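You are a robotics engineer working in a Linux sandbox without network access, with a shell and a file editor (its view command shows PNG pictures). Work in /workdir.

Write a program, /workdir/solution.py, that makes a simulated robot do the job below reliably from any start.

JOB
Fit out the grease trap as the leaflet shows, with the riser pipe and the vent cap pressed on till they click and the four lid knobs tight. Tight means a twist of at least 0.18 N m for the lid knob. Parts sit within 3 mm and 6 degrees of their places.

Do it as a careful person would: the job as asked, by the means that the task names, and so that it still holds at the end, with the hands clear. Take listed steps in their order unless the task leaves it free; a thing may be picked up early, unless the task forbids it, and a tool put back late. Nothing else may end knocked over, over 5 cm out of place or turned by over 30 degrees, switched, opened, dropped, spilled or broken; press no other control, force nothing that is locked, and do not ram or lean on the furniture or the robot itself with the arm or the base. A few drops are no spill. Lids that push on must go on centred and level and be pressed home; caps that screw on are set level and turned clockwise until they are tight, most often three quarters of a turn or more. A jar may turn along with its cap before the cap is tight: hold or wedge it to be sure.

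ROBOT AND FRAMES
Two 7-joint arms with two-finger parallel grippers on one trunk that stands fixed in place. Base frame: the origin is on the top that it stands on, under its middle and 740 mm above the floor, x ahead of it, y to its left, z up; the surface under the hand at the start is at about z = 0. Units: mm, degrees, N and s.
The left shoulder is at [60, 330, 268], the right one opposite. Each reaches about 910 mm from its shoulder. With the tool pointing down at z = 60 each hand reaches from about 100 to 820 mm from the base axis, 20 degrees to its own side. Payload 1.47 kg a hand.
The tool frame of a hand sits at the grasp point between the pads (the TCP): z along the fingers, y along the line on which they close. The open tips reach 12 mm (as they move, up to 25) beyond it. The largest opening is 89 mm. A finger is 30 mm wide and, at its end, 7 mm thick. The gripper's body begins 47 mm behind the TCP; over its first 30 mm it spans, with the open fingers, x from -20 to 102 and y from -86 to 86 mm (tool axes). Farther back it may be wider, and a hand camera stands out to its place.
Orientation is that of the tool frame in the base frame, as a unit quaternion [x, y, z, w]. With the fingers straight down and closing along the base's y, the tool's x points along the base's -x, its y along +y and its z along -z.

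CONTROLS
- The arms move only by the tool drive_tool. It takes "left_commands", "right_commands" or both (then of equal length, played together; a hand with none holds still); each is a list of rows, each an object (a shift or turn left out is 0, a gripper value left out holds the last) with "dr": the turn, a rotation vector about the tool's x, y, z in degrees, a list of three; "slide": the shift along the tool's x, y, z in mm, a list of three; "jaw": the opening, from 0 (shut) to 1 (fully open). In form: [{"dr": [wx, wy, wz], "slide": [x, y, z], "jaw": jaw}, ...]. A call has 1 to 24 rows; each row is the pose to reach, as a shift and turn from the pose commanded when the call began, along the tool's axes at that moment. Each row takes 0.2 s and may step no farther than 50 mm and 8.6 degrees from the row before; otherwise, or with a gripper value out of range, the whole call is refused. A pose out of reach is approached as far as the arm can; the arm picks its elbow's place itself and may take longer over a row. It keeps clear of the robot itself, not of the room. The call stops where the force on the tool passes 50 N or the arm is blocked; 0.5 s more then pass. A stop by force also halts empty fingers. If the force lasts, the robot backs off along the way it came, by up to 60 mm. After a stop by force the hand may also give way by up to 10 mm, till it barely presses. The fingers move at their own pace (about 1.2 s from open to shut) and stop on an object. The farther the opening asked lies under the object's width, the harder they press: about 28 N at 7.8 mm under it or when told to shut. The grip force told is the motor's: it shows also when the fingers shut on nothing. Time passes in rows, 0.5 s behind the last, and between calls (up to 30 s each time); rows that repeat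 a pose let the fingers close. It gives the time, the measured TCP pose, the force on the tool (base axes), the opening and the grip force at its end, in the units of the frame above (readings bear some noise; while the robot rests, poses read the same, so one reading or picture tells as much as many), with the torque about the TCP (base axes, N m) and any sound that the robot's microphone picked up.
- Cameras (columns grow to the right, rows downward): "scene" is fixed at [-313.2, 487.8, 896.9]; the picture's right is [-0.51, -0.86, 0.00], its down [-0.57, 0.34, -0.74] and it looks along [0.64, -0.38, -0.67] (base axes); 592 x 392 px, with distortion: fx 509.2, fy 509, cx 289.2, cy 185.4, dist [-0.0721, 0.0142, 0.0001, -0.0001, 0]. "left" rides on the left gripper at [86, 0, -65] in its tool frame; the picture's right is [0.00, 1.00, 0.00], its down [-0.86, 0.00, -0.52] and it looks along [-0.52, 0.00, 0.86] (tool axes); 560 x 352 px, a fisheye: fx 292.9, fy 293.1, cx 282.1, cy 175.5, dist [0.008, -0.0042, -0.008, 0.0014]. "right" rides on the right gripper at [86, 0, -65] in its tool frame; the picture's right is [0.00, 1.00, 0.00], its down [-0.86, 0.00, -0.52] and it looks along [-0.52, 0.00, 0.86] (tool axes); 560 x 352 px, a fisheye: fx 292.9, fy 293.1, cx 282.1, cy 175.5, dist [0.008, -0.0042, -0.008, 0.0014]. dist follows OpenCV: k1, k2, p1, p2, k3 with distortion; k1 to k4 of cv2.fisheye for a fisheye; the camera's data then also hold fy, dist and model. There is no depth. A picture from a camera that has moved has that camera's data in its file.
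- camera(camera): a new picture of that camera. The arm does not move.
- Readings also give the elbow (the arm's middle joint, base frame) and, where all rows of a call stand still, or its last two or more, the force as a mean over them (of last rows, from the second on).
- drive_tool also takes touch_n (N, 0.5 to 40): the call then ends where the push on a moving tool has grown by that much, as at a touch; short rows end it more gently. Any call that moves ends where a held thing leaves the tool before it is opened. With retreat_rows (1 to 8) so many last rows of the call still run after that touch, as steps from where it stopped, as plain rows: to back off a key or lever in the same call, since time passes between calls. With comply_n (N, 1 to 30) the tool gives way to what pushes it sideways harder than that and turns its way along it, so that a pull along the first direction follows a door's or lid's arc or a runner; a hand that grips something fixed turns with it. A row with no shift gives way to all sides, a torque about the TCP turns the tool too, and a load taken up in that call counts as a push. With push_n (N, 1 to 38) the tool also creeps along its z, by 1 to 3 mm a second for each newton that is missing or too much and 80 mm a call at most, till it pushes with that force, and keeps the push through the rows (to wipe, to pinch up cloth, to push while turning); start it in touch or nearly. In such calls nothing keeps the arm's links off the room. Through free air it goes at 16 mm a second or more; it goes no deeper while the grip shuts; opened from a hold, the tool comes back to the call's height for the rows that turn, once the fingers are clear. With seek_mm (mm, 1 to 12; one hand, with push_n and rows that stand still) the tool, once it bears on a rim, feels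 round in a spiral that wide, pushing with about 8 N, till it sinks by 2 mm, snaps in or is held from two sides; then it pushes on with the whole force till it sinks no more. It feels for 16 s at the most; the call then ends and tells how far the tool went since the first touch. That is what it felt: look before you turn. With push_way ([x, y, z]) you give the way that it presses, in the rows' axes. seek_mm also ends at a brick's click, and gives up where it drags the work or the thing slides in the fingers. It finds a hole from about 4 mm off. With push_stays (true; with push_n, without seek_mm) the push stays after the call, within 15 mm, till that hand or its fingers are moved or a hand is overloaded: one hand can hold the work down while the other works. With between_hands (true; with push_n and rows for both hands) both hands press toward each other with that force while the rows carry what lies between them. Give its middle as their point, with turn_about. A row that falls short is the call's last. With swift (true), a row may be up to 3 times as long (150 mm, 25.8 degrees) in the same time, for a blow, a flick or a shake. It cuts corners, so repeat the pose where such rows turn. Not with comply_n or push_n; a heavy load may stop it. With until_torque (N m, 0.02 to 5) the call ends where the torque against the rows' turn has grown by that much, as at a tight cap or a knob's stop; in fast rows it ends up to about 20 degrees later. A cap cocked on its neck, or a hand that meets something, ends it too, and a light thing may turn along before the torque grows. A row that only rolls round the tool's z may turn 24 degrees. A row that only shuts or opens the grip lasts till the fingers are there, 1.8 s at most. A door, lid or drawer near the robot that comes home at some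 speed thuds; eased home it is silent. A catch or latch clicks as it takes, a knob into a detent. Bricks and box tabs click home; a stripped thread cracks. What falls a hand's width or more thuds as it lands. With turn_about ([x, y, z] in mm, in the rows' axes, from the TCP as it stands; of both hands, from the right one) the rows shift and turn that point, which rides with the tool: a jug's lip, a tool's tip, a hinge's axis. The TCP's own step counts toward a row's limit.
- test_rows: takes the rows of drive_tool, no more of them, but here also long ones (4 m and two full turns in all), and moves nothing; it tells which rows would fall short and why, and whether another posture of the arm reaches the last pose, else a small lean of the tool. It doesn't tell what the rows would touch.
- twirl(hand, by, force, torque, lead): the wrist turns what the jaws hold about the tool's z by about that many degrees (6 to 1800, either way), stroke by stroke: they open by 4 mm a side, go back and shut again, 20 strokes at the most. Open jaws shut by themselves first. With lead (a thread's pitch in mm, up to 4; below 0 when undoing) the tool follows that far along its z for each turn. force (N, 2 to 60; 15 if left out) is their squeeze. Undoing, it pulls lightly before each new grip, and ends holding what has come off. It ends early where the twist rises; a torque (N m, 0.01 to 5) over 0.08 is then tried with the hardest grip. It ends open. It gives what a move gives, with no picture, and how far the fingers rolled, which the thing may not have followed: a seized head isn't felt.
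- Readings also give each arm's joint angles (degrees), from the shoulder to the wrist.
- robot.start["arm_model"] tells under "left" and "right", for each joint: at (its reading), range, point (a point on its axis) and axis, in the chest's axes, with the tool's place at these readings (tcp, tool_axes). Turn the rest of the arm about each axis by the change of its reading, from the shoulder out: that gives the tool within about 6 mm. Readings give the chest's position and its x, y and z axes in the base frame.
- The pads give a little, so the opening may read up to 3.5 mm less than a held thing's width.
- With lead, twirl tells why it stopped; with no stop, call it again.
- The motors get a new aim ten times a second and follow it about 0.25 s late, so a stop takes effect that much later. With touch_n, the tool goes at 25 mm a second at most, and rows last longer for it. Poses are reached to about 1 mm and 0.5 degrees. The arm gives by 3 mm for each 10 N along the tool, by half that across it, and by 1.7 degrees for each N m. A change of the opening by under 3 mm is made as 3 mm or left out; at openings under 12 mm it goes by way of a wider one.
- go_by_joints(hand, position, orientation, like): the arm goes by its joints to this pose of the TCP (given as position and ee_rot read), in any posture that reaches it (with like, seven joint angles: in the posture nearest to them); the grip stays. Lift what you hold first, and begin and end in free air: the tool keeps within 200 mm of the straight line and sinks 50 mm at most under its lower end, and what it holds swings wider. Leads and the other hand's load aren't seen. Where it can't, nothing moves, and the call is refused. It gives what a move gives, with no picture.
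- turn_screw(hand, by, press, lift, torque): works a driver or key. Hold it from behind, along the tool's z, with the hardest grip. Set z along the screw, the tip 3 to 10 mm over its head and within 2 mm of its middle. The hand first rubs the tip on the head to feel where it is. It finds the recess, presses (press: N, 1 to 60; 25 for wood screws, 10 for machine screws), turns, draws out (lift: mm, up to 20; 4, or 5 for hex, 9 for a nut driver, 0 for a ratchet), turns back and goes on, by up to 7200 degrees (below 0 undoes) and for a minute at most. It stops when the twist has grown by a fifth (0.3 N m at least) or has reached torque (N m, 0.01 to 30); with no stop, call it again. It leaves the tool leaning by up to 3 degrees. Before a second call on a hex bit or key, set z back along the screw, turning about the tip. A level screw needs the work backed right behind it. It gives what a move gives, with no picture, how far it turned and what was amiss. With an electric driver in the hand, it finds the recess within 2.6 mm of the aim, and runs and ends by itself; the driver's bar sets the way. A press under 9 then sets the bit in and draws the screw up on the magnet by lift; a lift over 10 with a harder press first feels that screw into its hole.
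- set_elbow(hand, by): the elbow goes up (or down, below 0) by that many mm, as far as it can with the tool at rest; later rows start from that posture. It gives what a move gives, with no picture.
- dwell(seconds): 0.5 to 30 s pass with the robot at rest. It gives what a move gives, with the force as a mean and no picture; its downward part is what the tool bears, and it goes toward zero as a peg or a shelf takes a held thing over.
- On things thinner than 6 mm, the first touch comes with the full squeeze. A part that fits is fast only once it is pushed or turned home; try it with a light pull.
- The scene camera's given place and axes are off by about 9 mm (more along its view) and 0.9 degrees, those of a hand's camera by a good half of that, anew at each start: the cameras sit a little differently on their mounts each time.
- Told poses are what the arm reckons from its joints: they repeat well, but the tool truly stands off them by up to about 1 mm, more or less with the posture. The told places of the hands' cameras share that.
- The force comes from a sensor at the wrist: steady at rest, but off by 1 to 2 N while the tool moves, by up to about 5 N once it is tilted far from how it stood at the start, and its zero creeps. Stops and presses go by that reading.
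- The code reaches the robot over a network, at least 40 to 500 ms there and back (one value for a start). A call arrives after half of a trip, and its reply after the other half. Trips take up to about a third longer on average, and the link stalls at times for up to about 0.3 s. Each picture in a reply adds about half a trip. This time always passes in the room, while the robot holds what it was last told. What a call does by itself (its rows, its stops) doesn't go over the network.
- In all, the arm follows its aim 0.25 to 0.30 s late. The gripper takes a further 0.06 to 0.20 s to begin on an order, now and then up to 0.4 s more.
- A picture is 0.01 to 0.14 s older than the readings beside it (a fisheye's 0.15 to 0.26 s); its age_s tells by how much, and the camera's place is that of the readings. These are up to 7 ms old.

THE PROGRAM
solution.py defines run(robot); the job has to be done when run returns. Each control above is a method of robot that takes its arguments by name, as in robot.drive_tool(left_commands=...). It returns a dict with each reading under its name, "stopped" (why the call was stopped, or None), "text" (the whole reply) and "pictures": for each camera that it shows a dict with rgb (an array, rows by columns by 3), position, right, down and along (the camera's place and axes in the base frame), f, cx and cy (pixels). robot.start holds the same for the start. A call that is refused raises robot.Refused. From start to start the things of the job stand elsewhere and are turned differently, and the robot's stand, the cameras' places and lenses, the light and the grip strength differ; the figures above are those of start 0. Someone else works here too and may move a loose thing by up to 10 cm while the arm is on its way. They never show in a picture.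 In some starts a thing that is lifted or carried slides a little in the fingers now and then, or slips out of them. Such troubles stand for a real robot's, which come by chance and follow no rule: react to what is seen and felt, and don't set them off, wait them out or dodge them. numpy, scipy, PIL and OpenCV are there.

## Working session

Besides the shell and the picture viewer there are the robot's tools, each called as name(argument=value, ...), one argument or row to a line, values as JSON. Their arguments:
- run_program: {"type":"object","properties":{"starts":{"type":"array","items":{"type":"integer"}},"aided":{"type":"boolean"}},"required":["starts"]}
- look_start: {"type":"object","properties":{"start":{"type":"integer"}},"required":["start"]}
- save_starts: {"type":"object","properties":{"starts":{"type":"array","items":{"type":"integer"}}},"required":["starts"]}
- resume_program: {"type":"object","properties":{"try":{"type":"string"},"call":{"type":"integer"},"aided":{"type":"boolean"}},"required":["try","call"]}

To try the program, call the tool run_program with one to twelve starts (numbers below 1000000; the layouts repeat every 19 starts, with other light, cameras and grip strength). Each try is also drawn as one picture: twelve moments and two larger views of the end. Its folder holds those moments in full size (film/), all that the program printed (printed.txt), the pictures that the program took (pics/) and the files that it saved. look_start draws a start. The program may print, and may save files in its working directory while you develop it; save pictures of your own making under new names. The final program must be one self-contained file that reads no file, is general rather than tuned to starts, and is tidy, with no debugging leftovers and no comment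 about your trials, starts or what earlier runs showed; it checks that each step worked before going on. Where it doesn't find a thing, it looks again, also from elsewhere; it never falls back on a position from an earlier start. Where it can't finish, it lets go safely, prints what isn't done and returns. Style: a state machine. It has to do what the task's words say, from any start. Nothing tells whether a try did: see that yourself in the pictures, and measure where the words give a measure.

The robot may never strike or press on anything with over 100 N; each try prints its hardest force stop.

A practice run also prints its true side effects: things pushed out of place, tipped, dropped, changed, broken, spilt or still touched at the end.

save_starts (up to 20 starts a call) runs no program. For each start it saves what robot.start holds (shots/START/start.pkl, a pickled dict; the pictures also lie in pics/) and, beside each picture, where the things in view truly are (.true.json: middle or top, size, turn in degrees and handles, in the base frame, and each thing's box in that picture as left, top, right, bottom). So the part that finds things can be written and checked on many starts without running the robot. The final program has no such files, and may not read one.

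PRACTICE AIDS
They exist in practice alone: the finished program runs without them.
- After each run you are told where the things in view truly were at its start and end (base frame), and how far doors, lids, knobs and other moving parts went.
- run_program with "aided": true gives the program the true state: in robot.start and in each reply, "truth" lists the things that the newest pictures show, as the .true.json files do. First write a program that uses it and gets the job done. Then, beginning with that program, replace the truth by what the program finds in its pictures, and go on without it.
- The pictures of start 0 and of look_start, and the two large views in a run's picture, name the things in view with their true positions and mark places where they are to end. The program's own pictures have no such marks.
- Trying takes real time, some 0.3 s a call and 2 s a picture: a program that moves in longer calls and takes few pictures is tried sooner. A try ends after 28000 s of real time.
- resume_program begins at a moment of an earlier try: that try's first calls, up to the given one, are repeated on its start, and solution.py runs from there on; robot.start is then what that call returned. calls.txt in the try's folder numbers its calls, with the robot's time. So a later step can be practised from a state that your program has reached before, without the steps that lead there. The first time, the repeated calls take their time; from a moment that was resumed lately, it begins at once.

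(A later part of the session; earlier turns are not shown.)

```bash
cd /workdir && cat src/j_plan.py
```

```text
# ---------------------------------------------------------------------------
# Planning: grips, vantage points and routes that keep clear
# ---------------------------------------------------------------------------

CRUISE = (185.0, 160.0, 142.0)      # heights at which the hand's or its load's lowest point travels
LINK_RADIUS = 56.0
SHOULDER_RADIUS = 150.0             # the room that the other arm's shoulder claims
LEAST_GAP = 2.5
MOST_STRAIN = 5.0


@lru_cache(maxsize=None)
def gripper_skin(opening, step):
    return skin(fingers(opening) + PALM, step)


def hand_skin(opening, step, load=None):
    """Points on the gripper and on its load, a pair of a model and its pose in the tool's frame."""
    points = gripper_skin(round(opening), step)
    return points if load is None else np.vstack([points, apply(load[1], load[0].skin)])


def lowest(tool, points):
    return (points @ tool[2, :3]).min() + tool[2, 3]


def forearm(joint_points):
    """Points along the arm from the elbow to the flange."""
    elbow, wrist, flange = (joint_points[..., k, :] for k in (3, 4, 6))
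    return np.concatenate([np.linspace(elbow, wrist, 7), np.linspace(wrist, flange, 4)])


@dataclass
class Reach:
    """A tool pose near the work, with the pose straight above it at which the hand arrives."""
    tool: np.ndarray
    above: np.ndarray
    posture: np.ndarray
    opening: float
    cost: float


@dataclass
class Transfer:
    hand: "Hand"
    grip: Grip
    pick: Reach
    place: Reach
    seat: np.ndarray = None         # None where the part is only set down, to be taken anew

    @property
    def goal(self):
        return self.place.tool @ inv(self.grip.tool)

    @property
    def cost(self):
        return self.grip.cost + self.pick.cost + self.place.cost + 0.5 * self.hand.parked


class Planner:
    def __init__(self, scene, hands):
        self.scene, self.hands = scene, hands
        self.refused = []           # pairs of a hand and a pose that it would not go to

    def obstacles(self, hand, without=(), idle_parked=True):
        other, = (other for other in self.hands if other is not hand)
        q = other.arm.rest_posture if idle_parked else other.joints
        tool, points, _ = (values[0] for values in other.arm.forward(q))
        links = [rod(points[a], points[b], LINK_RADIUS + 12) for a, b in ((0, 3), (3, 4))]
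        links += [rod(points[4], apply(tool, (0, 0, 25)), 110), cylinder(SHOULDER_RADIUS, (180, 400), *points[0, :2])]
        return self.scene.obstacles(without) + links

    def was_refused(self, hand, T):
        return any(who is hand and np.linalg.norm(T[:3, 3] - other[:3, 3]) < 50 and np.linalg.norm(rotvec(inv(T) @ other)) < 35
                   for who, other in self.refused)

    def posture(self, hand, q, poses, obstacles):
        """The posture in which the arm ends when it goes from q through the poses, and the strain on the way."""
        path = [q]
        for T in poses:
            (q,), (reached,) = hand.arm.solve(T, q)
            if not reached or not hand.arm.allowed(q):
                return None, np.inf
            path.append(q)
        links = forearm(hand.arm.forward(np.array(path))[1])
        if min(clearance(links, obstacles, 99), links[..., 2].min()) < LINK_RADIUS + 8:
            return None, np.inf
        return q, max(hand.arm.strain(step) for step in path)

    def gap(self, tool, openings, obstacles):
        """The gripper's least distance from the obstacles on its way straight down to tool."""
        points = apply(tool, np.vstack([hand_skin(opening, 8) for opening in openings]))
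        is_tip = (points - tool[:3, 3]) @ tool[:3, 2] > -20
        tips, body = (min(part[:, 2].min(), clearance(part, self.scene.boards, 30)) for part in (points[is_tip], points[~is_tip]))
        gap = min(clearance(points, obstacles, 20), 3 * tips - 1.5, body - 4)
        if gap > 0:
            coarse = apply(tool, hand_skin(openings[0], 16))
            gap = clearance(np.array([coarse + z * UP for z in (25, 55, 95, 140)]), obstacles, gap)
        return gap

    def best_reach(self, hand, tools, openings, obstacles, load=None):
        """The easiest of the tool poses to come straight down to, or None.

        openings lists the choices, the best first, as pairs of the opening on the way and the one that holds."""
        options = []
        for tool in tools:
            wrist = apply(tool, (0, 0, -246)) - hand.arm.shoulder
            if tool[2, 2] > 0.1 or abs(tool[2, 1]) > 0.3 or np.linalg.norm(wrist) > 730:
                continue
            for rank, choice in enumerate(openings):
                gap = self.gap(tool, choice, obstacles)
                if gap > LEAST_GAP:
                    twisted = abs(wrap(bearing(tool) - heading(wrist)))
                    options.append((2 * rank + 14 / gap + 8 * abs(tool[2, 1]), twisted / 200, tool, choice))
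                    break
        found = []
        for cost, twisted, tool, choice in sorted(options, key=lambda option: option[0] + option[1]):
            if len(found) > 5 or any(reach.cost < cost + twisted + 0.3 for reach in found):
                break
            bottom = lowest(tool, hand_skin(choice[1], 16, load))
            heights = [raised(tool, max(cruise - bottom, 45)) for cruise in CRUISE]
            for low in hand.arm.postures(tool)[:3]:
                for level, above in enumerate(heights):
                    posture, strain = self.posture(hand, low, [above], obstacles)
                    if strain < MOST_STRAIN and not self.was_refused(hand, above):
                        found.append(Reach(tool, above, posture, choice[0], cost + twisted + strain + level))
                        break
        return min(found, key=lambda reach: reach.cost, default=None)

    def hold(self, hand, thing, grip, poses, margins):
        """The best reach that holds the thing by grip at one of the poses, or None."""
        count = thing.part.symmetry
        tools = [levelled(thing, T) @ turn(z=360 * k / count) @ grip.tool for T in poses for k in range(count)]
        return self.best_reach(hand, tools, [(grip.width + margin, grip.width) for margin in margins],
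                               self.obstacles(hand, [thing]), (thing.model, inv(grip.tool)))

    def transfer(self, thing, start, goals, leans=180, picks=None):
        """The easiest way for one hand to bring the thing from start to one of the goals, or None."""
        picks = {} if picks is None else picks
        best = None
        for grip in sorted(thing.part.grips, key=lambda grip: grip.cost):
            if abs(grip.lean) > leans or (best and best.cost < grip.cost + 2.5):
                break
            if not any(abs(wrap(tilt(goal) + sign * grip.lean)) <= 95 for goal in goals for sign in (-1, 1)):
                continue
            for hand in self.hands:
                if (hand, grip) not in picks:
                    picks[hand, grip] = self.hold(hand, thing, grip, [start], (19, 9))
                place = picks[hand, grip] and self.hold(hand, thing, grip, goals, (11, 7))
                if place:
                    option = Transfer(hand, grip, picks[hand, grip], place)
                    best = option if best is None or option.cost < best.cost else best
        return best

    def seat_poses(self, thing):
        return [self.scene.tank.pose @ raised(seat, thing.part.slack / 2) for seat in self.scene.free_seats(thing)]

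    def seated(self, thing, plan):
        """The plan with the seat noted that it leads to."""
        goal = apply(inv(self.scene.tank.pose), plan.goal[:3, 3])
        return replace(plan, seat=min(thing.part.seats, key=lambda seat: np.linalg.norm(seat[:3, 3] - goal)))

    def onward(self, plan, to_seat):
        """The plan made anew for the load as it now sits in the fingers: to a seat, or else to a free spot."""
        hand, thing = plan.hand, plan.hand.load
        grip = replace(plan.grip, tool=inv(hand.load_pose))
        place = to_seat and self.hold(hand, thing, grip, self.seat_poses(thing), (11, 7))
        if place:
            return self.seated(thing, replace(plan, grip=grip, place=place))
        taken = plan.pick.tool @ inv(plan.grip.tool)
        spots = [pose(spot) for spot in self.scene.free_spots(thing)]
        yaws = [0] if thing.part.symmetry == ROUND else [0, 45, 90, 135]
        for goals in ([spot @ turn(z=yaw) for spot in spots[:6] for yaw in yaws], [taken]):
            place = self.hold(hand, thing, grip, goals, (11, 7))
            if place:
                return replace(plan, grip=grip, place=place, seat=None)
        return None

    def next_transfer(self, thing):
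        """A transfer to the thing's seat, or else to a free spot from which it can go on."""
        seats, picks = self.seat_poses(thing), {}
        leans = 15 if thing.name == "riser" else 90
        plan = self.transfer(thing, thing.pose, seats, leans, picks)
        if plan:
            return self.seated(thing, plan)
        spots = [pose(spot) for spot in self.scene.free_spots(thing)]
        yaws = [0] if thing.part.symmetry == ROUND else [0, 45, 90, 135]
        plans = []
        for spot, yaw in itertools.product(spots, yaws):
            standing = spot @ turn(z=yaw)
            plan = self.transfer(thing, thing.pose, [standing], picks=picks)
            if plan and self.transfer(thing, standing, seats, leans):
                plans.append(plan)
            if len(plans) == 3:
                break
        if plans:
            return min(plans, key=lambda plan: plan.cost)
        radius = thing.model.skin[:, 0].max()
        for spot, yaw in itertools.product(spots if thing.part.symmetry == ROUND else [], range(0, 360, 90)):
            lying = spot @ turn(z=yaw) @ on_side(2 * thing.model.middle[2], radius)
            plan = self.transfer(thing, thing.pose, [lying], picks=picks)
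            if plan and (self.transfer(thing, lying, seats, leans) or self.transfer(thing, lying, [spot])):
                return plan
        return None

    def from_above(self, thing, point, openings):
        """A hand and a reach that bring the finger tips straight down on a point of a seated thing."""
        tip = apply(thing.pose, point) + tip_depth(openings[1]) * UP
        tools = [tool_pose(tip, bearing(self.scene.tank.pose) + yaw) for yaw in range(0, 360, 15)]
        options = [(hand, self.best_reach(hand, tools, [openings], self.obstacles(hand, [thing]))) for hand in self.hands]
        return min((option for option in options if option[1]), default=(None, None),
                   key=lambda option: option[1].cost + 1.5 * option[0].parked)

    def vantages(self, thing, hands, count, farther=0.0):
        """One of the hands, and poses for it with their postures, that show the thing well from several sides."""
        size = np.linalg.norm(thing.model.skin - thing.model.middle, axis=1).max()
        others, choices = self.scene.solids([thing]), []
        for hand in hands:
            points, obstacles = hand.skin(16), self.obstacles(hand)
            options = []
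            for yaw, pitch in itertools.product(range(0, 360, 30), (0, 18, -18)):
                tool = tool_pose((0, 0, 0), yaw, pitch)
                eye = tool @ hand.camera.mount
                way = eye[:3, :3] @ unit((0, -0.12, 1))
                needed = (CRUISE[-1] + 8 - lowest(tool, points) + eye[2, 3] - thing.centre[2]) / -way[2]
                tool[:3, 3] = thing.centre - way * (max(needed, 130 + 1.1 * size) + farther) - eye[:3, 3]
                if np.linalg.norm(apply(tool, (0, 0, -246)) - hand.arm.shoulder) < 720 and not self.was_refused(hand, tool):
                    view = View(hand.camera, None, tool, hand.opening)
                    worth = view_worth(thing.model, thing.pose, view, others)
                    options.append((worth * (1 if pitch == 0 else 0.8), tool, view.eye[:3, 3]))
            chosen = []
            for worth, tool, eye in sorted(options, key=lambda option: -option[0]):
                if worth == 0 or len(chosen) == count:
                    break
                if all(angle_between(eye - thing.centre, other[3] - thing.centre) > 33 for other in chosen):
                    if clearance(apply(tool, points), obstacles, 30) > 25:
                        chosen += [(worth, tool, q, eye) for q in hand.arm.postures(tool)[:1]
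                                   if self.posture(hand, q, [], obstacles)[1] < 2.5]
            choices.append((sum(option[0] for option in chosen) * (0.8 if hand.parked else 1), hand, chosen))
        _, hand, chosen = max(choices, key=lambda choice: choice[0])
        return hand, [option[1:3] for option in chosen]

    def routes(self, hand, goal):
        """Lists of postures that lead to the posture goal with the arm, the hand and its load clear."""
        obstacles = self.obstacles(hand, [hand.load], idle_parked=False)
        points = hand.skin(24)

        def room(postures):
            tools, joints, _ = hand.arm.forward(postures)
            least = clearance(forearm(joints), obstacles, LINK_RADIUS + 30) - LINK_RADIUS
            for tool in tools:
                least = min(clearance(apply(tool, points), obstacles, least), lowest(tool, points) - CRUISE[-1] + 30)
            return least

        def is_clear(a, b):
            return room(np.linspace(a, b, int(np.abs(b - a).max() / 3) + 2)) > needed

        start = hand.joints
        needed = min(22, room([start]) - 4, room([goal]) - 4)
        if is_clear(start, goal):
            yield [goal]
        vias = sorted(hand.arm.waypoints(start, goal), key=lambda q: np.abs(q - start).sum() + np.abs(q - goal).sum())
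        vias = [q for q in vias if room([q]) > needed][:30]
        onward = []
        for via in vias:
            if is_clear(via, goal):
                if is_clear(start, via):
                    yield [via, goal]
                onward.append(via)
        for first in (via for via in vias if is_clear(start, via)):
            for second in onward:
                if is_clear(first, second):
                    yield [first, second, goal]


def levelled(thing, T):
    """A round thing's pose, rolled about its axis so that its y is level."""
    if thing.part.symmetry != ROUND or abs(T[2, 2]) > 0.999:
        return T
    y = unit(np.cross(UP, T[:3, 2]))
    return pose(T[:3, 3], np.column_stack([np.cross(y, T[:3, 2]), y, T[:3, 2]]))
```

```bash
cd /workdir && cat src/m_job.py src/k_move.py src/i_hand.py
```

```text
# ---------------------------------------------------------------------------
# The job, as a state machine
# ---------------------------------------------------------------------------

ORDER = ("riser", "inlet baffle", "outlet baffle", "basket", "lid", "knob", "cap")
TOUCH = 4.0                         # N
TIGHT, PROOF = 0.26, 0.21           # N m: the twist that knobs get, and the one that they must then withstand
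MOST_SETBACKS = 8                   # for one part


class State(Enum):
    SURVEY = auto()
    CHOOSE = auto()
    LOCATE = auto()
    PLAN = auto()
    PICK = auto()
    SET_DOWN = auto()
    INSERT = auto()
    PRESS = auto()
    SCREW = auto()
    VERIFY = auto()
    RECOVER = auto()
    FINISH = auto()
    END = auto()


class Job:
    """Each state is a method of the same name that gives the next state."""

    def __init__(self, robot):
        self.robot = robot
        self.scene = Scene()
        self.hands = [Hand(robot, name) for name in HANDS]
        self.planner = Planner(self.scene, self.hands)
        self.mover = Mover(self.planner)
        self.eyes = Eyes(self.mover)
        self.state = State.SURVEY
        self.thing = None           # the part at work
        self.transfer = None
        self.setbacks = 0
        self.tank_moved = False

    def run(self):
        while self.state is not State.END:
            trace('state', self)
            try:
                self.state = getattr(self, self.state.name.lower())()
            except (Setback, self.robot.Refused) as why:
                print(f"Setback in {self.state.name}: {why}")
                self.setbacks += 1
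                self.tank_moved |= isinstance(why, TankMoved)
                self.state = State.RECOVER if self.setbacks <= MOST_SETBACKS else State.FINISH

    def survey(self):
        self.eyes.take_stock()
        for thing in self.scene.things:
            if thing.pose is None and thing.name != "knob":
                self.eyes.search(thing)
        return State.CHOOSE

    def choose(self):
        self.setbacks = 0
        self.planner.refused.clear()
        to_do = [thing for name in ORDER for thing in self.scene.named(name) if not thing.done]
        if not to_do:
            return State.FINISH
        self.thing = min((thing for thing in to_do if thing.name == to_do[0].name), key=lambda thing: thing.pose is None)
        return State.LOCATE

    def locate(self):
        if self.thing.name == "lid":
            self.find(self.scene.tank)
        self.find(self.thing)
        return State.PLAN

    def find(self, thing):
        if not (thing.pose is not None and self.eyes.inspect(thing)) and not self.eyes.search(thing):
            raise Setback(f"the {thing.name} is nowhere to be seen")

    def plan(self):
        self.transfer = self.planner.next_transfer(self.thing)
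        if self.transfer is None:
            self.planner.refused.clear()
            raise Setback(f"no hand can take the {self.thing.name} as it lies")
        trace('plan', self.transfer)
        return State.PICK

    def pick(self):
        thing, hand, grip, reach = self.thing, self.transfer.hand, self.transfer.grip, self.transfer.pick
        self.planner.refused.append((hand, reach.above))
        self.mover.go(hand, reach.above, reach.posture)
        hand.open_to(reach.opening)
        top = apply(thing.pose, thing.model.skin)[:, 2].max()
        hover = top + 18 - apply(reach.tool, (0, 0, tip_depth(reach.opening)))[2]
        self.lower(hand, raised(reach.tool, hover))
        view = hand.look()
        stands = tilt(thing.pose) < 5 and thing.name in ROUND_PARTS
        T = self.eyes.refit(thing, [view], SLIDE if stands else PLANAR)
        if T is None:
            raise Setback(f"the {thing.name} is no longer where it was")
        tool = T @ inv(thing.pose) @ reach.tool
        self.eyes.note(thing, T, [view])
        if distance(thing, thing.pose, reach.tool @ inv(grip.tool)) > 7:
            raise Setback(f"the {thing.name} lies otherwise than planned for")
        hand.move(raised(tool, hover))
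        if not hand.move(tool, 10, touch_n=TOUCH) and hand.tool[2, 3] > tool[2, 3] + 2.5:
            raise Setback(f"the hand met something above the {thing.name}")
        hand.open_to(0)
        trace('gripped', hand, hand.opening)
        if abs(hand.opening - grip.width) > 4.5:
            hand.open_to(reach.opening)
            raise Setback(f"the fingers did not get the {thing.name} properly")
        self.planner.refused.pop()
        hand.load, hand.load_pose = thing, inv(grip.tool)
        thing.seat, thing.clicked = None, False
        if not hand.move(raised(hand.aim, 30), 8, touch_n=18):
            self.check_load(hand)
        hand.rise()
        self.check_load(hand)
        return State.SET_DOWN if self.transfer.seat is None else State.INSERT

    def lower(self, hand, goal):
        """Goes down to a pose in free air, ready to stop at a touch."""
        if not hand.move(goal, 20, touch_n=TOUCH + 2):
            self.check_load(hand)
            raise Setback(f"the {hand.name} hand was stopped on its way down: {hand.stopped}")

    def check_load(self, hand):
        """Notes the loss of a thing that has slipped out of the fingers."""
        if hand.load and hand.opening < self.transfer.grip.width - 6:
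            thing, below = hand.load, hand.tool @ hand.load_pose
            thing.pose, thing.certainty = raised(below, -below[2, 3]), 0.0
            hand.load = None
            raise Setback(f"the {thing.name} slipped out of the fingers")

    def look_at_load(self, hand):
        view = hand.look()
        self.check_load(hand)
        self.eyes.refit_load(hand, view)
        return View(view.camera, view.rgb, view.tool, view.opening, hand.load_solids)

    def let_go(self, hand, opening):
        hand.load.pose, hand.load = hand.tool @ hand.load_pose, None
        hand.open_to(opening)
        hand.move(raised(hand.aim, 30), 10)
        hand.rise()

    def set_down(self):
        hand, reach = self.transfer.hand, self.transfer.place
        self.mover.go(hand, reach.above, reach.posture)
        self.look_at_load(hand)
        tool = self.transfer.goal @ inv(hand.load_pose)
        self.lower(hand, raised(tool, 25))
        hand.move(raised(tool, -5), 2, touch_n=2.5)
        self.check_load(hand)
        trace('set down', hand, (hand.tool[2, 3] - tool[2, 3]).round(1))
        self.let_go(hand, reach.opening + 4)
        return State.LOCATE

    def insert(self):
        thing, hand, reach = self.thing, self.transfer.hand, self.transfer.place
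        tank, part, clicks = self.scene.tank, thing.part, hand.clicks
        seat = self.transfer.seat @ turn(z=bearing(inv(tank.pose @ self.transfer.seat) @ self.transfer.goal))

        def aim():
            """The tool's pose with the load in its seat, as a fresh look gives it."""
            view = self.look_at_load(hand)
            if thing.name != "lid":
                self.eyes.refit_tank([view])
            return tank.pose @ seat @ inv(hand.load_pose)

        def short():
            return hand.tool[2, 3] - tool[2, 3]

        def feel_down():
            hand.move(raised(tool, -3), 5, touch_n=TOUCH)
            self.check_load(hand)
            trace('inserted', hand, (short().round(1), hand.force))

        self.mover.go(hand, reach.above, reach.posture)
        tool = aim()
        hand.move(raised(tool, max(short(), part.entry + 12)))
        self.lower(hand, raised(tool, part.entry + 12))
        tool = aim()
        hand.move(raised(tool, part.entry + 5), 5, touch_n=TOUCH)
        feel_down()
        if short() > part.slack:
            tool = aim()
        if short() > max(part.slack, part.entry - 4):
            hand.move(raised(hand.aim, 5), 5)
            hand.move(raised(tool, part.entry + 4), 5, touch_n=TOUCH)
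            feel_down()
        if short() > max(part.slack, part.entry - 4):
            hand.push_down(8, 3, seek_mm=4)
            trace('sought', hand, (short().round(1), hand.force))
        for _ in range(2):
            if part.slack < short() < part.entry - 2:
                hand.push_down(10, 15, comply_n=3)
                trace('eased', hand, (short().round(1), hand.force))
        self.check_load(hand)
        if short() > part.slack:
            raise Setback(f"the {thing.name} did not go in")
        if thing.name == "riser":
            hand.push_down(12)
            trace('pushed', hand, short().round(1))
        thing.seat, thing.clicked = self.transfer.seat, hand.clicks > clicks
        self.let_go(hand, reach.opening)
        return self.after_seating()

    def after_seating(self):
        return {"riser": State.PRESS, "cap": State.PRESS, "knob": State.SCREW}.get(self.thing.name, State.VERIFY)

    def come_down_on(self, thing, height, openings):
        """Brings a hand to hover over a seated part; gives the hand and the pose with the tips at that height on it."""
        tank = self.scene.tank
        thing.pose = tank.pose @ thing.seat
        hand, reach = self.planner.from_above(thing, (0, 0, height), openings)
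        if hand is None:
            raise Setback(f"no hand can get at the {thing.name} from above")
        self.mover.go(hand, reach.above, reach.posture)
        hand.open_to(openings[0])
        self.lower(hand, raised(reach.tool, 2 * thing.model.middle[2] - height + thing.part.slack + 14))
        view = hand.look()
        self.eyes.refit_tank([view])
        seated = thing.pose
        fits = []
        for rise in np.arange(0, thing.part.slack + 1, 4):
            thing.pose = raised(seated, rise)
            fits.append(self.eyes.refit(thing, [view], (2, 2, 5, 0, 0, 0)))
        thing.pose = seated
        if all(T is None or np.linalg.norm(T[:2, 3] - seated[:2, 3]) > 5 for T in fits):
            thing.seat = None
            raise Setback(f"the {thing.name} is not in its place")
        tool = pose(apply(seated, (0, 0, height + tip_depth(openings[1]))), reach.tool[:3, :3])
        hand.move(raised(tool, hand.aim[2, 3] - tool[2, 3]))
        return hand, tool

    def press(self):
        thing = self.thing
        opening = 25 if thing.name == "riser" else 0
        hand, tool = self.come_down_on(thing, 2 * thing.model.middle[2], (opening, opening))
        clicks = hand.clicks
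        hand.move(raised(tool, -4), 5, touch_n=TOUCH)
        trace('press touch', hand, (hand.tool[2, 3] - tool[2, 3]).round(1))
        for force in (14, 24, 32, 38, 42, 46):
            if force <= 38:
                hand.push_down(force, 6)
            else:
                hand.drive([{"slide": [0, 0, 1.2]}] * 4)
            trace('press', hand, (force, (hand.tool[2, 3] - tool[2, 3]).round(1), hand.clicks - clicks, hand.force, hand.opening))
            thing.clicked |= hand.clicks > clicks
            if thing.clicked or hand.stopped:
                break
        hand.move(raised(hand.tool, 25), 5)
        hand.rise()
        if not thing.clicked:
            raise Setback(f"the {thing.name} did not click")
        return State.VERIFY

    def screw(self):
        thing = self.thing
        hand, tool = self.come_down_on(thing, 7, (44, 27))
        self.lower(hand, raised(tool, 3.5))
        for _ in range(4):
            hand.twirl(by=1800, force=20, torque=TIGHT, lead=1.0)
            trace('twirl', hand, (hand.stopped, (hand.tool[2, 3] - tool[2, 3]).round(1), hand.joints[6]))
            if "torque" in hand.stopped:
                break
        hand.open_to(0)
        before = hand.aim
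        hand.drive([{"dr": [0, 0, 1.5 * k]} for k in range(1, 17)], until_torque=PROOF)
        trace('proof', hand, (hand.stopped[:70], hand.moment, hand.opening, rotvec(inv(before) @ hand.tool).round(1)))
        tight = "torque" in hand.stopped
        hand.open_to(44)
        hand.move(raised(hand.aim, 30), 10)
        hand.rise()
        if not tight:
            raise Setback("the knob is not tight")
        return State.VERIFY

    def verify(self):
        thing, tank = self.thing, self.scene.tank
        self.scene.put(tank, tank.pose)
        views = self.eyes.look_at(thing)
        if thing.name != "lid":
            self.eyes.refit_tank(views)
        seated, T = thing.pose, self.eyes.refit(thing, views, FREE)
        if T is not None:
            trace('verify', thing, (apply(inv(seated) @ T, thing.model.middle) - thing.model.middle, rotvec(inv(seated) @ T), mark_evidence(thing.model, T, views, ())))
        thing.done = True
        if thing.name == "lid":
            self.scene.close_tank()
        return State.CHOOSE

    def recover(self):
        for hand in self.hands:
            self.check_load(hand)
            hand.rise()
        if self.thing is None:
            return State.SURVEY
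        if self.tank_moved:
            self.find(self.scene.tank)
            self.tank_moved = False
        if any(hand.load for hand in self.hands):
            self.transfer = self.planner.onward(self.transfer, to_seat=self.setbacks % 3 != 0) or self.transfer
            trace('plan', self.transfer)
            return State.SET_DOWN if self.transfer.seat is None else State.INSERT
        return State.LOCATE if self.thing.seat is None else self.after_seating()

    def finish(self):
        for hand in self.hands:
            try:
                if hand.load:
                    self.transfer = self.planner.onward(self.transfer, to_seat=False) or self.transfer
                    self.set_down()
                self.mover.park(hand)
            except (Setback, self.robot.Refused) as why:
                print(why)
        undone = [thing.name for name in ORDER for thing in self.scene.named(name) if not thing.done]
        print("Not done: " + ", ".join(undone) if undone else "The grease trap is fitted out.")
        return State.END


class Mover:
    """Takes the hands through free air; only one is out at a time."""

    def __init__(self, planner):
        self.planner, self.hands = planner, planner.hands

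    def go(self, hand, goal, posture):
        for other in self.hands:
            if other is not hand:
                self.park(other)
        hand.parked = False
        self.travel(hand, goal, posture)

    def park(self, hand):
        if not hand.parked:
            self.travel(hand, hand.arm.rest_pose, hand.arm.rest_posture)
            hand.parked = True

    def travel(self, hand, goal, posture):
        """Goes by the joints, and by another route where the robot refuses one."""
        hand.rise()
        for attempt in range(3):
            route = next(itertools.islice(self.planner.routes(hand, posture), attempt, None), None)
            if route and self.follow(hand, route, goal):
                return
        self.planner.refused.append((hand, goal))
        raise Setback(f"there is no clear way for the {hand.name} hand")

    @staticmethod
    def follow(hand, route, goal):
        legs = [q for a, b in zip([hand.joints, *route], route) for q in hand.arm.legs(a, b)]
        for q in legs:
            try:
                hand.swing(goal if q is legs[-1] else hand.arm.forward(q)[0][0], q)
            except hand.robot.Refused:
                trace('refused', hand, (hand.joints.round(), np.round(q)))
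                return False
            if hand.stopped:
                raise Setback(f"the {hand.name} hand was stopped on its way: {hand.stopped}")
        return True


# ---------------------------------------------------------------------------
# Driving one hand
# ---------------------------------------------------------------------------

class Setback(Exception):
    """A step went wrong in a way that a fresh look and a new plan may mend."""


class TankMoved(Setback):
    """The tank has to be found anew."""


class Hand:
    def __init__(self, robot, name):
        self.robot, self.name = robot, name
        self.arm = Arm(robot.start, name)
        self.camera = Camera(robot.start["pictures"][name])
        self.parked = False
        self.load = None            # the thing in the fingers
        self.load_pose = None       # its pose in the tool's frame
        self.clicks = 0             # how many clicks its calls have heard
        self.read(robot.start)
        self.aim = self.tool        # the pose last commanded, from which rows count
        self.arrival = self.tool    # the pose in free air from which it went down

    def read(self, reply):
        def reading(key):
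            return np.array(reply[f"{self.name}_{key}"], float)

        self.tool = pose(reading("position"), Rotation.from_quat(reading("ee_rot")).as_matrix())
        self.joints, self.opening = reading("joint angles"), float(reading("opening"))
        self.force, self.moment = reading("ft_force"), reading("moment")
        self.stopped = reply.get("stopped") or ""
        self.clicks += any(sound in str(reply.get("heard")) for sound in ("snap", "click"))

    @property
    def load_solids(self):
        return moved(self.load.model.solids, self.load_pose) if self.load else []

    def skin(self, step):
        return hand_skin(self.opening, step, (self.load.model, self.load_pose) if self.load else None)

    def drive(self, rows, **options):
        self.read(self.robot.drive_tool(**{f"{self.name}_commands": rows}, **options))
        if self.stopped or "push_n" in options:
            self.aim = self.tool
        else:
            self.aim = self.aim @ twist([*rows[-1].get("slide", (0, 0, 0)), *rows[-1].get("dr", (0, 0, 0))])

    def move(self, goal, step=35.0, **options):
        """Goes straight to goal; tells whether it got there."""
        for _ in range(2):
            start = self.aim
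            slide, dr = (inv(start) @ goal)[:3, 3], rotvec(inv(start) @ goal)
            count = int(np.clip(np.ceil(max(np.linalg.norm(slide) / step, np.linalg.norm(dr) / 6)), 1, 24))
            self.drive([{"slide": list(slide * k / count), "dr": list(dr * k / count)} for k in range(1, count + 1)], **options)
            if self.stopped:
                share = np.clip((inv(start) @ self.tool)[:3, 3] @ slide / (slide @ slide + 1e-9), 0, 1)
                on_line = start @ twist(share * np.r_[slide, dr])
                self.aim = on_line if self.is_at(on_line) else self.tool
                return False
            if self.is_at(goal):
                return True
            self.aim = self.tool
        self.stopped = "the pose is out of reach"
        return False

    def is_at(self, T):
        return np.linalg.norm(self.tool[:3, 3] - T[:3, 3]) < 2.5

    def push_down(self, force, rows=5, **options):
        self.drive([{}] * rows, push_n=force, push_way=list(-self.aim[2, :3]), **options)

    def swing(self, goal, posture):
        self.read(self.robot.go_by_joints(hand=self.name, position=list(goal[:3, 3]), like=list(posture),
                                          orientation=list(Rotation.from_matrix(goal[:3, :3]).as_quat())))
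        self.aim = self.arrival = self.tool if self.stopped else goal

    def rise(self):
        """Goes straight up to the height at which it arrived."""
        height = self.arrival[2, 3] - self.aim[2, 3]
        if height > 3 and not self.move(raised(self.aim, height)):
            raise Setback(f"the {self.name} hand was stopped on its way up: {self.stopped}")

    def twirl(self, **options):
        self.read(self.robot.twirl(hand=self.name, **options))
        self.aim = self.tool

    def open_to(self, opening):
        if abs(opening - self.opening) > 1.5 or opening == 0:
            self.drive([{"jaw": float(np.clip(opening / FULL_OPENING, 0, 1))}])

    def rest(self):
        self.read(self.robot.dwell(seconds=0.5))

    def look(self):
        self.rest()
        rgb = self.robot.camera(camera=self.name)["pictures"][self.name]["rgb"]
        return View(self.camera, rgb, self.tool, self.opening, self.load_solids)
```

```bash
cd /workdir && cat src/f_parts.py src/h_scene.py
```

```text
# ---------------------------------------------------------------------------
# The parts of the grease trap
# ---------------------------------------------------------------------------

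FLOOR, RIM = 11.3, 118.0                    # heights in the tank, whose x runs from inlet to outlet
STUDS = [(100, 85), (-100, -85), (100, -85), (-100, 85)]
STUD_TOP = 134.0
STUB_X, STUB_TOP = 90.0, 68.5
SLOT_X = {"inlet baffle": -45.0, "outlet baffle": 50.0}
BASKET_X = -86.0
LID_THICKNESS = 3.0
VENT_X, VENT_TOP = 90.0, 17.5


def frame_of(outer, inner, z):
    """Four boxes that make a rectangular frame."""
    return ([box(outer[0], (s * inner[1], s * outer[1]), z) for s in (-1, 1)]
            + [box((s * inner[0], s * outer[0]), outer[1], z) for s in (-1, 1)])


def tank_model():
    studs = [cylinder(2.7, (RIM, STUD_TOP), x, y) for x, y in STUDS]
    solids = (frame_of((135, 96), (122, 72), (RIM - 3, RIM)) + frame_of((125, 75), (122, 72), (0, RIM)) + studs
              + [box(124, 74, (0, FLOOR)), cylinder(14, (50, STUB_TOP), STUB_X), cylinder(18, (FLOOR, 54), STUB_X),
                 rod((-155, 0, 85), (-124, 0, 85), 20), rod((124, 0, 36), (155, 0, 36), 20)])
    edges = [rectangle(135, 95.8, RIM), rectangle(121.9, 71.9, RIM), ring(11.7, STUB_TOP, STUB_X)]
    bands = [(apply(shift(x, 0, z) @ turn(y=90), ring(21, 0)[:, :3]), colour)
             for x, z, colour in ((-146, 85, "red"), (146, 36, "blue"))]
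    return Model("tank", solids, np.vstack(edges), studs, bands)


def lid_model():
    bar = box(44, 5.5, (29.5, 39))
    solids = [box(135, 96, (0, LID_THICKNESS)), bar, cylinder(11, (0, VENT_TOP - 1), VENT_X)]
    solids += [cylinder(4, (0, 30), x) for x in (-38, 38)]
    edges = [rectangle(134.7, 95.8, LID_THICKNESS), wireframe(bar), ring(8.1, VENT_TOP, VENT_X, count=24)]
    edges += [ring(3.5, LID_THICKNESS, x, y, 12) for x, y in STUDS]
    return Model("lid", solids, np.vstack(edges), marks=[(ring(3.5, VENT_TOP, VENT_X, count=12)[:, :3], "dark")])


def closed_tank_model():
    tank, lid = tank_model(), lid_model()
    on_rim = shift(z=RIM)
    edges = placed(on_rim, lid.edges[:-12 * len(STUDS)])
    tips = [ring(2.7, STUD_TOP, x, y, 10) for x, y in STUDS]
    return Model("closed tank", tank.solids + moved(lid.solids, on_rim), np.vstack([edges, *tips]), tank.barrels, tank.marks)


def baffle_model(name, height):
    grip, plate = box(5.7, 27.2, (height - 16, height)), box(1.5, 70.7, (0, height - 16))
    corners = [line((-0.8, y, z), (0.8, y, z), 0.2) for y in (-70.7, 70.7) for z in (0, height - 16)]
    ends = [line((-4, y, z), (4, y, z), 1) for y in (-27.2, 27.2) for z in (height - 16, height)]
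    return Model(name, [grip, plate], np.vstack([wireframe(grip, 2.5), wireframe(plate, 5), *corners, *ends]))


def basket_model():
    bar = box(5.8, 62.7, (93, 101))
    solids = frame_of((33, 63), (30, 60), (0, 70)) + [box(33, 63, (0, 3)), bar]
    solids += [box(5.8, (s * 60, s * 63), (70, 95)) for s in (-1, 1)]
    edges = [wireframe(box(33, 63, (0, 70)), 4), rectangle(29.8, 59.8, 70), rectangle(5.7, 62.5, 101, 3)]
    return Model("basket", solids, np.vstack(edges))


def riser_model():
    barrels = [cylinder(18.7, (16, 52)), cylinder(19.7, (0, 16))]
    edges = [ring(18.7, 52), ring(15, 52), ring(19.7, 0), ring(15.5, 0)]
    return Model("riser", barrels, np.vstack(edges), barrels)


def knob_model():
    barrels = [cylinder(14.3, (8.5, 20)), cylinder(7.2, (0, 8.5))]
    edges = [ring(14.3, 20), ring(14.3, 8.5), ring(7.2, 0, count=16), ring(5.3, 20, count=24)]
    return Model("knob", barrels, np.vstack(edges), barrels)


def cap_model():
    barrel = cylinder(14.9, (0, 16))
    return Model("cap", [barrel, cylinder(7, (16, 18.5))], np.vstack([ring(14.9, 16), ring(14.9, 0), ring(11.5, 0)]), [barrel])


def leaflet_model():
    """The leaflet's stand; its origin is the middle of the front foot, and it leans back along x."""
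    lean = turn(y=28)
    solids = [box((0, 3), 210, (0, 300)).moved(lean), box((20, 193), 210, (0, 35)), box((70, 193), 210, (0, 130)),
              box((110, 170), 210, (0, 205))]
    edges = [line((0, -210, 0.5), (0, 210, 0.5), 6)] + [line((0, y, 0), (0, y, 300), 6) for y in (-210, 210)]
    return Model("leaflet", solids, placed(lean, np.vstack(edges)))


MODELS = {model.name: model for model in (
    tank_model(), closed_tank_model(), lid_model(), baffle_model("inlet baffle", 102),
    baffle_model("outlet baffle", 98), basket_model(), riser_model(), knob_model(), cap_model(), leaflet_model())}


ROUND = 24
SLIGHT = (0, -15, 15, -30, 30)
STEEP = (-45, -60, -75, -90, 45, 60, 75, 90)
ACROSS = (-75, -90, -105, -120, 75, 90, 105, 120)


@dataclass(eq=False)
class Grip:
    """A way to hold a part: the tool's pose in the part's frame."""
    tool: np.ndarray
    width: float
    lean: float
    cost: float


def grips(height, bite, width, leans, yaws=(0,), corner=0.0, aside=(0,), cost=0.0):
    """Grips about the point at that height on the part's axis, with the finger tips bite mm beyond it.

    A leaning hand holds up to corner mm nearer to its fingers' lower edge, to keep that off the ground."""
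    found = []
    for lean, yaw, x in itertools.product(leans, yaws, aside):
        offset = shift(x=x - corner * np.sin(np.radians(lean)), z=bite - tip_depth(width))
        found.append(Grip(tool_pose((0, 0, height), yaw, lean) @ offset, width, lean, cost + abs(lean) / 10 + abs(x) / 4))
    return found


def bar_grips(height, width, yaws):
    """Grips on a handle: a deep one holds best, a shallow one needs less room."""
    return grips(height, 20, width, SLIGHT[:1], yaws) + grips(height, 8, width, SLIGHT, yaws, cost=1.5)


def end_grips(length, bite):
    """Grips by both ends of a round part that lies."""
    return [Grip(shift(z=length / 2) @ turn(y=90) @ turn(z=yaw) @ shift(x=x, z=bite - tip_depth(length)), length, 90, 10 + abs(x) / 5)
            for yaw, x in itertools.product((90, -90), (0, -10, 10))]


@dataclass
class Part:
    """How a part is held and where it goes."""
    seats: list                     # its poses in the tank's frame
    entry: float                    # how high above its seat it first meets the trap
    slack: float                    # how high above its seat it may come to rest before it is fastened
    symmetry: int                   # how many turns about its z count as the same
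    grips: list


PARTS = {
    "riser": Part([shift(STUB_X, 0, 54)], STUB_TOP - 54, 12.5, ROUND,
                  grips(40, 20, 37, SLIGHT[:1]) + grips(40, 10, 37, SLIGHT, cost=1.5) + grips(35, 7, 37, STEEP) + end_grips(52, 8) + grips(10, 8, 39, (180,))
                  + grips(42, 5, 37, ACROSS, cost=2) + grips(14, 5, 39, ACROSS, cost=2)),
    "inlet baffle": Part([shift(SLOT_X["inlet baffle"], 0, FLOOR)], RIM - FLOOR, 2.5, 2, bar_grips(94, 12, (90,))),
    "outlet baffle": Part([shift(SLOT_X["outlet baffle"], 0, FLOOR)], RIM - FLOOR, 2.5, 2, bar_grips(90, 12, (90,))),
    "basket": Part([shift(BASKET_X, 0, FLOOR)], RIM - FLOOR, 2.5, 2, bar_grips(97, 12, (90,))),
    "lid": Part([shift(z=RIM)], STUD_TOP - RIM, 2.5, 1, bar_grips(34, 11, (0, 180))),
    "knob": Part([shift(x, y, RIM + LID_THICKNESS) for x, y in STUDS], STUD_TOP - RIM - LID_THICKNESS, 7.0, ROUND,
                 grips(14, 9, 27, SLIGHT[:1]) + grips(14, 5, 27, SLIGHT[1:] + STEEP, corner=5)
                 + grips(14, 4, 27, SLIGHT[:3], aside=(-7, 7))
                 + grips(14, 3, 27, (-60, 60) + ACROSS, cost=2) + grips(14, 3, 27, (180,))),
    "cap": Part([shift(VENT_X, 0, RIM + 4)], VENT_TOP - 4, 7.0, ROUND,
                grips(10, 6, 30, SLIGHT[:1]) + grips(10, 4, 30, SLIGHT[1:] + STEEP, corner=5) + grips(9, 3, 30, ACROSS + (180,), cost=2)),
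}


# ---------------------------------------------------------------------------
# What is known of the table
# ---------------------------------------------------------------------------

BOARD_TOP = 8.0
STAND = ([cylinder(radius, z, 60, y) for y in (-330, 330) for radius, z in ((50, (0, 330)), (64, (0, 12)))]
         + [cylinder(48, (0, 85)), box((-100, 75), 30, (80, 110))])
STOCK = {"tank": 1, "lid": 1, "leaflet": 1, "inlet baffle": 1, "outlet baffle": 1, "basket": 1, "riser": 1, "knob": 4, "cap": 1}


@dataclass(eq=False)
class Thing:
    model: Model
    pose: np.ndarray = None         # None while its place isn't known
    seat: np.ndarray = None         # its pose in the tank's frame, once it is in its place
    done: bool = False
    certainty: float = 0.0          # the evidence that it lies that way round and not the other
    clicked: bool = False

    @property
    def name(self):
        return self.model.name

    @property
    def part(self):
        return PARTS[self.name]

    @property
    def centre(self):
        return apply(self.pose, self.model.middle)

    @property
    def solids(self):
        return moved(self.model.solids, self.pose)


def patches(mask, least_area, top):
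    """Boxes of the given height over the larger patches of an overhead mask."""
    labels, count = ndimage.label(ndimage.binary_opening(mask, iterations=2))
    grid, found = plane_grid(0, CELL), []
    for label in range(1, count + 1):
        cells = grid[labels == label][:, :2]
        if len(cells) * CELL ** 2 > least_area:
            (x, y), (length, width), yaw = cv2.minAreaRect(cells.astype(np.float32))
            found.append(box(length / 2 + CELL / 2, width / 2 + CELL / 2, (0, top)).moved(flat(x, y, 0, yaw)))
    return found


class Scene:
    def __init__(self):
        self.things = [Thing(MODELS[name]) for name, count in STOCK.items() for _ in range(count)]
        self.tank = self.things[0]
        self.boards, self.racks = [], []
        self.clutter = [box((-60, 720), 960, (0, 135)), box((470, 720), 960, (0, 275))]     # until the table is surveyed
        self.table = self.bare = np.zeros(plane_grid(0, CELL).shape[:2], bool)

    def named(self, name):
        return [thing for thing in self.things if thing.name == name]

    def solids(self, without=()):
        known = [thing for thing in self.things if thing.pose is not None and thing not in without]
        return STAND + self.racks + [solid for thing in known for solid in thing.solids]

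    def obstacles(self, without=()):
        return self.solids(without) + self.clutter

    def ground(self, point):
        on_board = any(board.distance(np.r_[point[:2], 1]) < 0 for board in self.boards)
        return BOARD_TOP if on_board else 0.0

    def close_tank(self):
        """From here on the tank, its lid and what is under the lid count as one thing."""
        self.tank.model = MODELS["closed tank"]
        self.things = [thing for thing in self.things if thing.seat is None]

    def put(self, thing, T):
        """Notes a thing's pose; what sits in the tank goes with the tank."""
        thing.pose = T
        for other in self.things if thing is self.tank else ():
            if other.seat is not None:
                other.pose = T @ other.seat

    def free_seats(self, thing):
        taken = [other.seat[:2, 3] for other in self.named(thing.name) if other.seat is not None and other is not thing]
        return [seat for seat in thing.part.seats if all(np.linalg.norm(seat[:2, 3] - xy) > 20 for xy in taken)]

    def map_table(self, views):
        """Finds the table's extent, its bare wood, the green boards and any cloth on it."""
        masks = [view.clear_pixels(STAND) for view in views]
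        grid = plane_grid(0, CELL)
        share, seen = overhead(views, masks, ["wood", "green", "orange"], 0)
        evidence = (share - 0.45) * seen
        across = best_run(evidence[(grid[:, 0, 0] > -30) & (grid[:, 0, 0] < 220)].sum(axis=0))
        self.table = np.zeros(share.shape, bool)
        self.table[best_run(evidence[:, across].sum(axis=1)), across] = True
        shares = {colour: cv2.blur(overhead(views, masks, [colour], z)[0], (3, 3)) * self.table
                  for colour, z in (("wood", 0), ("green", BOARD_TOP), ("orange", 30))}
        self.bare = shares["wood"] > 0.35
        self.boards = patches(shares["green"] > 0.4, 3000, BOARD_TOP)
        self.clutter = patches(shares["orange"] > 0.4, 2500, 90)

    def free_spots(self, thing, count=14):
        """Places on bare wood with room around the thing, the roomiest and nearest first."""
        grid = plane_grid(0, CELL)[::4, ::4]
        room = (ndimage.distance_transform_edt(self.bare) * CELL)[::4, ::4] + 30
        for solid in self.obstacles([thing]) + self.boards:
            room = np.minimum(room, np.min([solid.distance(grid + z * UP) for z in (4, 60, 115)], axis=0))
        size = np.linalg.norm(thing.model.skin[:, :2], axis=1).max()
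        worth = np.minimum(room - size, 90) - 0.08 * np.linalg.norm(grid - thing.centre, axis=-1)
        worth[(room < size + 25) | (ndimage.distance_transform_edt(self.table)[::4, ::4] * CELL < size + 70)] = -np.inf
        spots = []
        while len(spots) < count and np.isfinite(worth.max()):
            spots.append(grid[np.unravel_index(worth.argmax(), worth.shape)])
            worth[np.linalg.norm(grid - spots[-1], axis=-1) < 70] = -np.inf
        return spots
```

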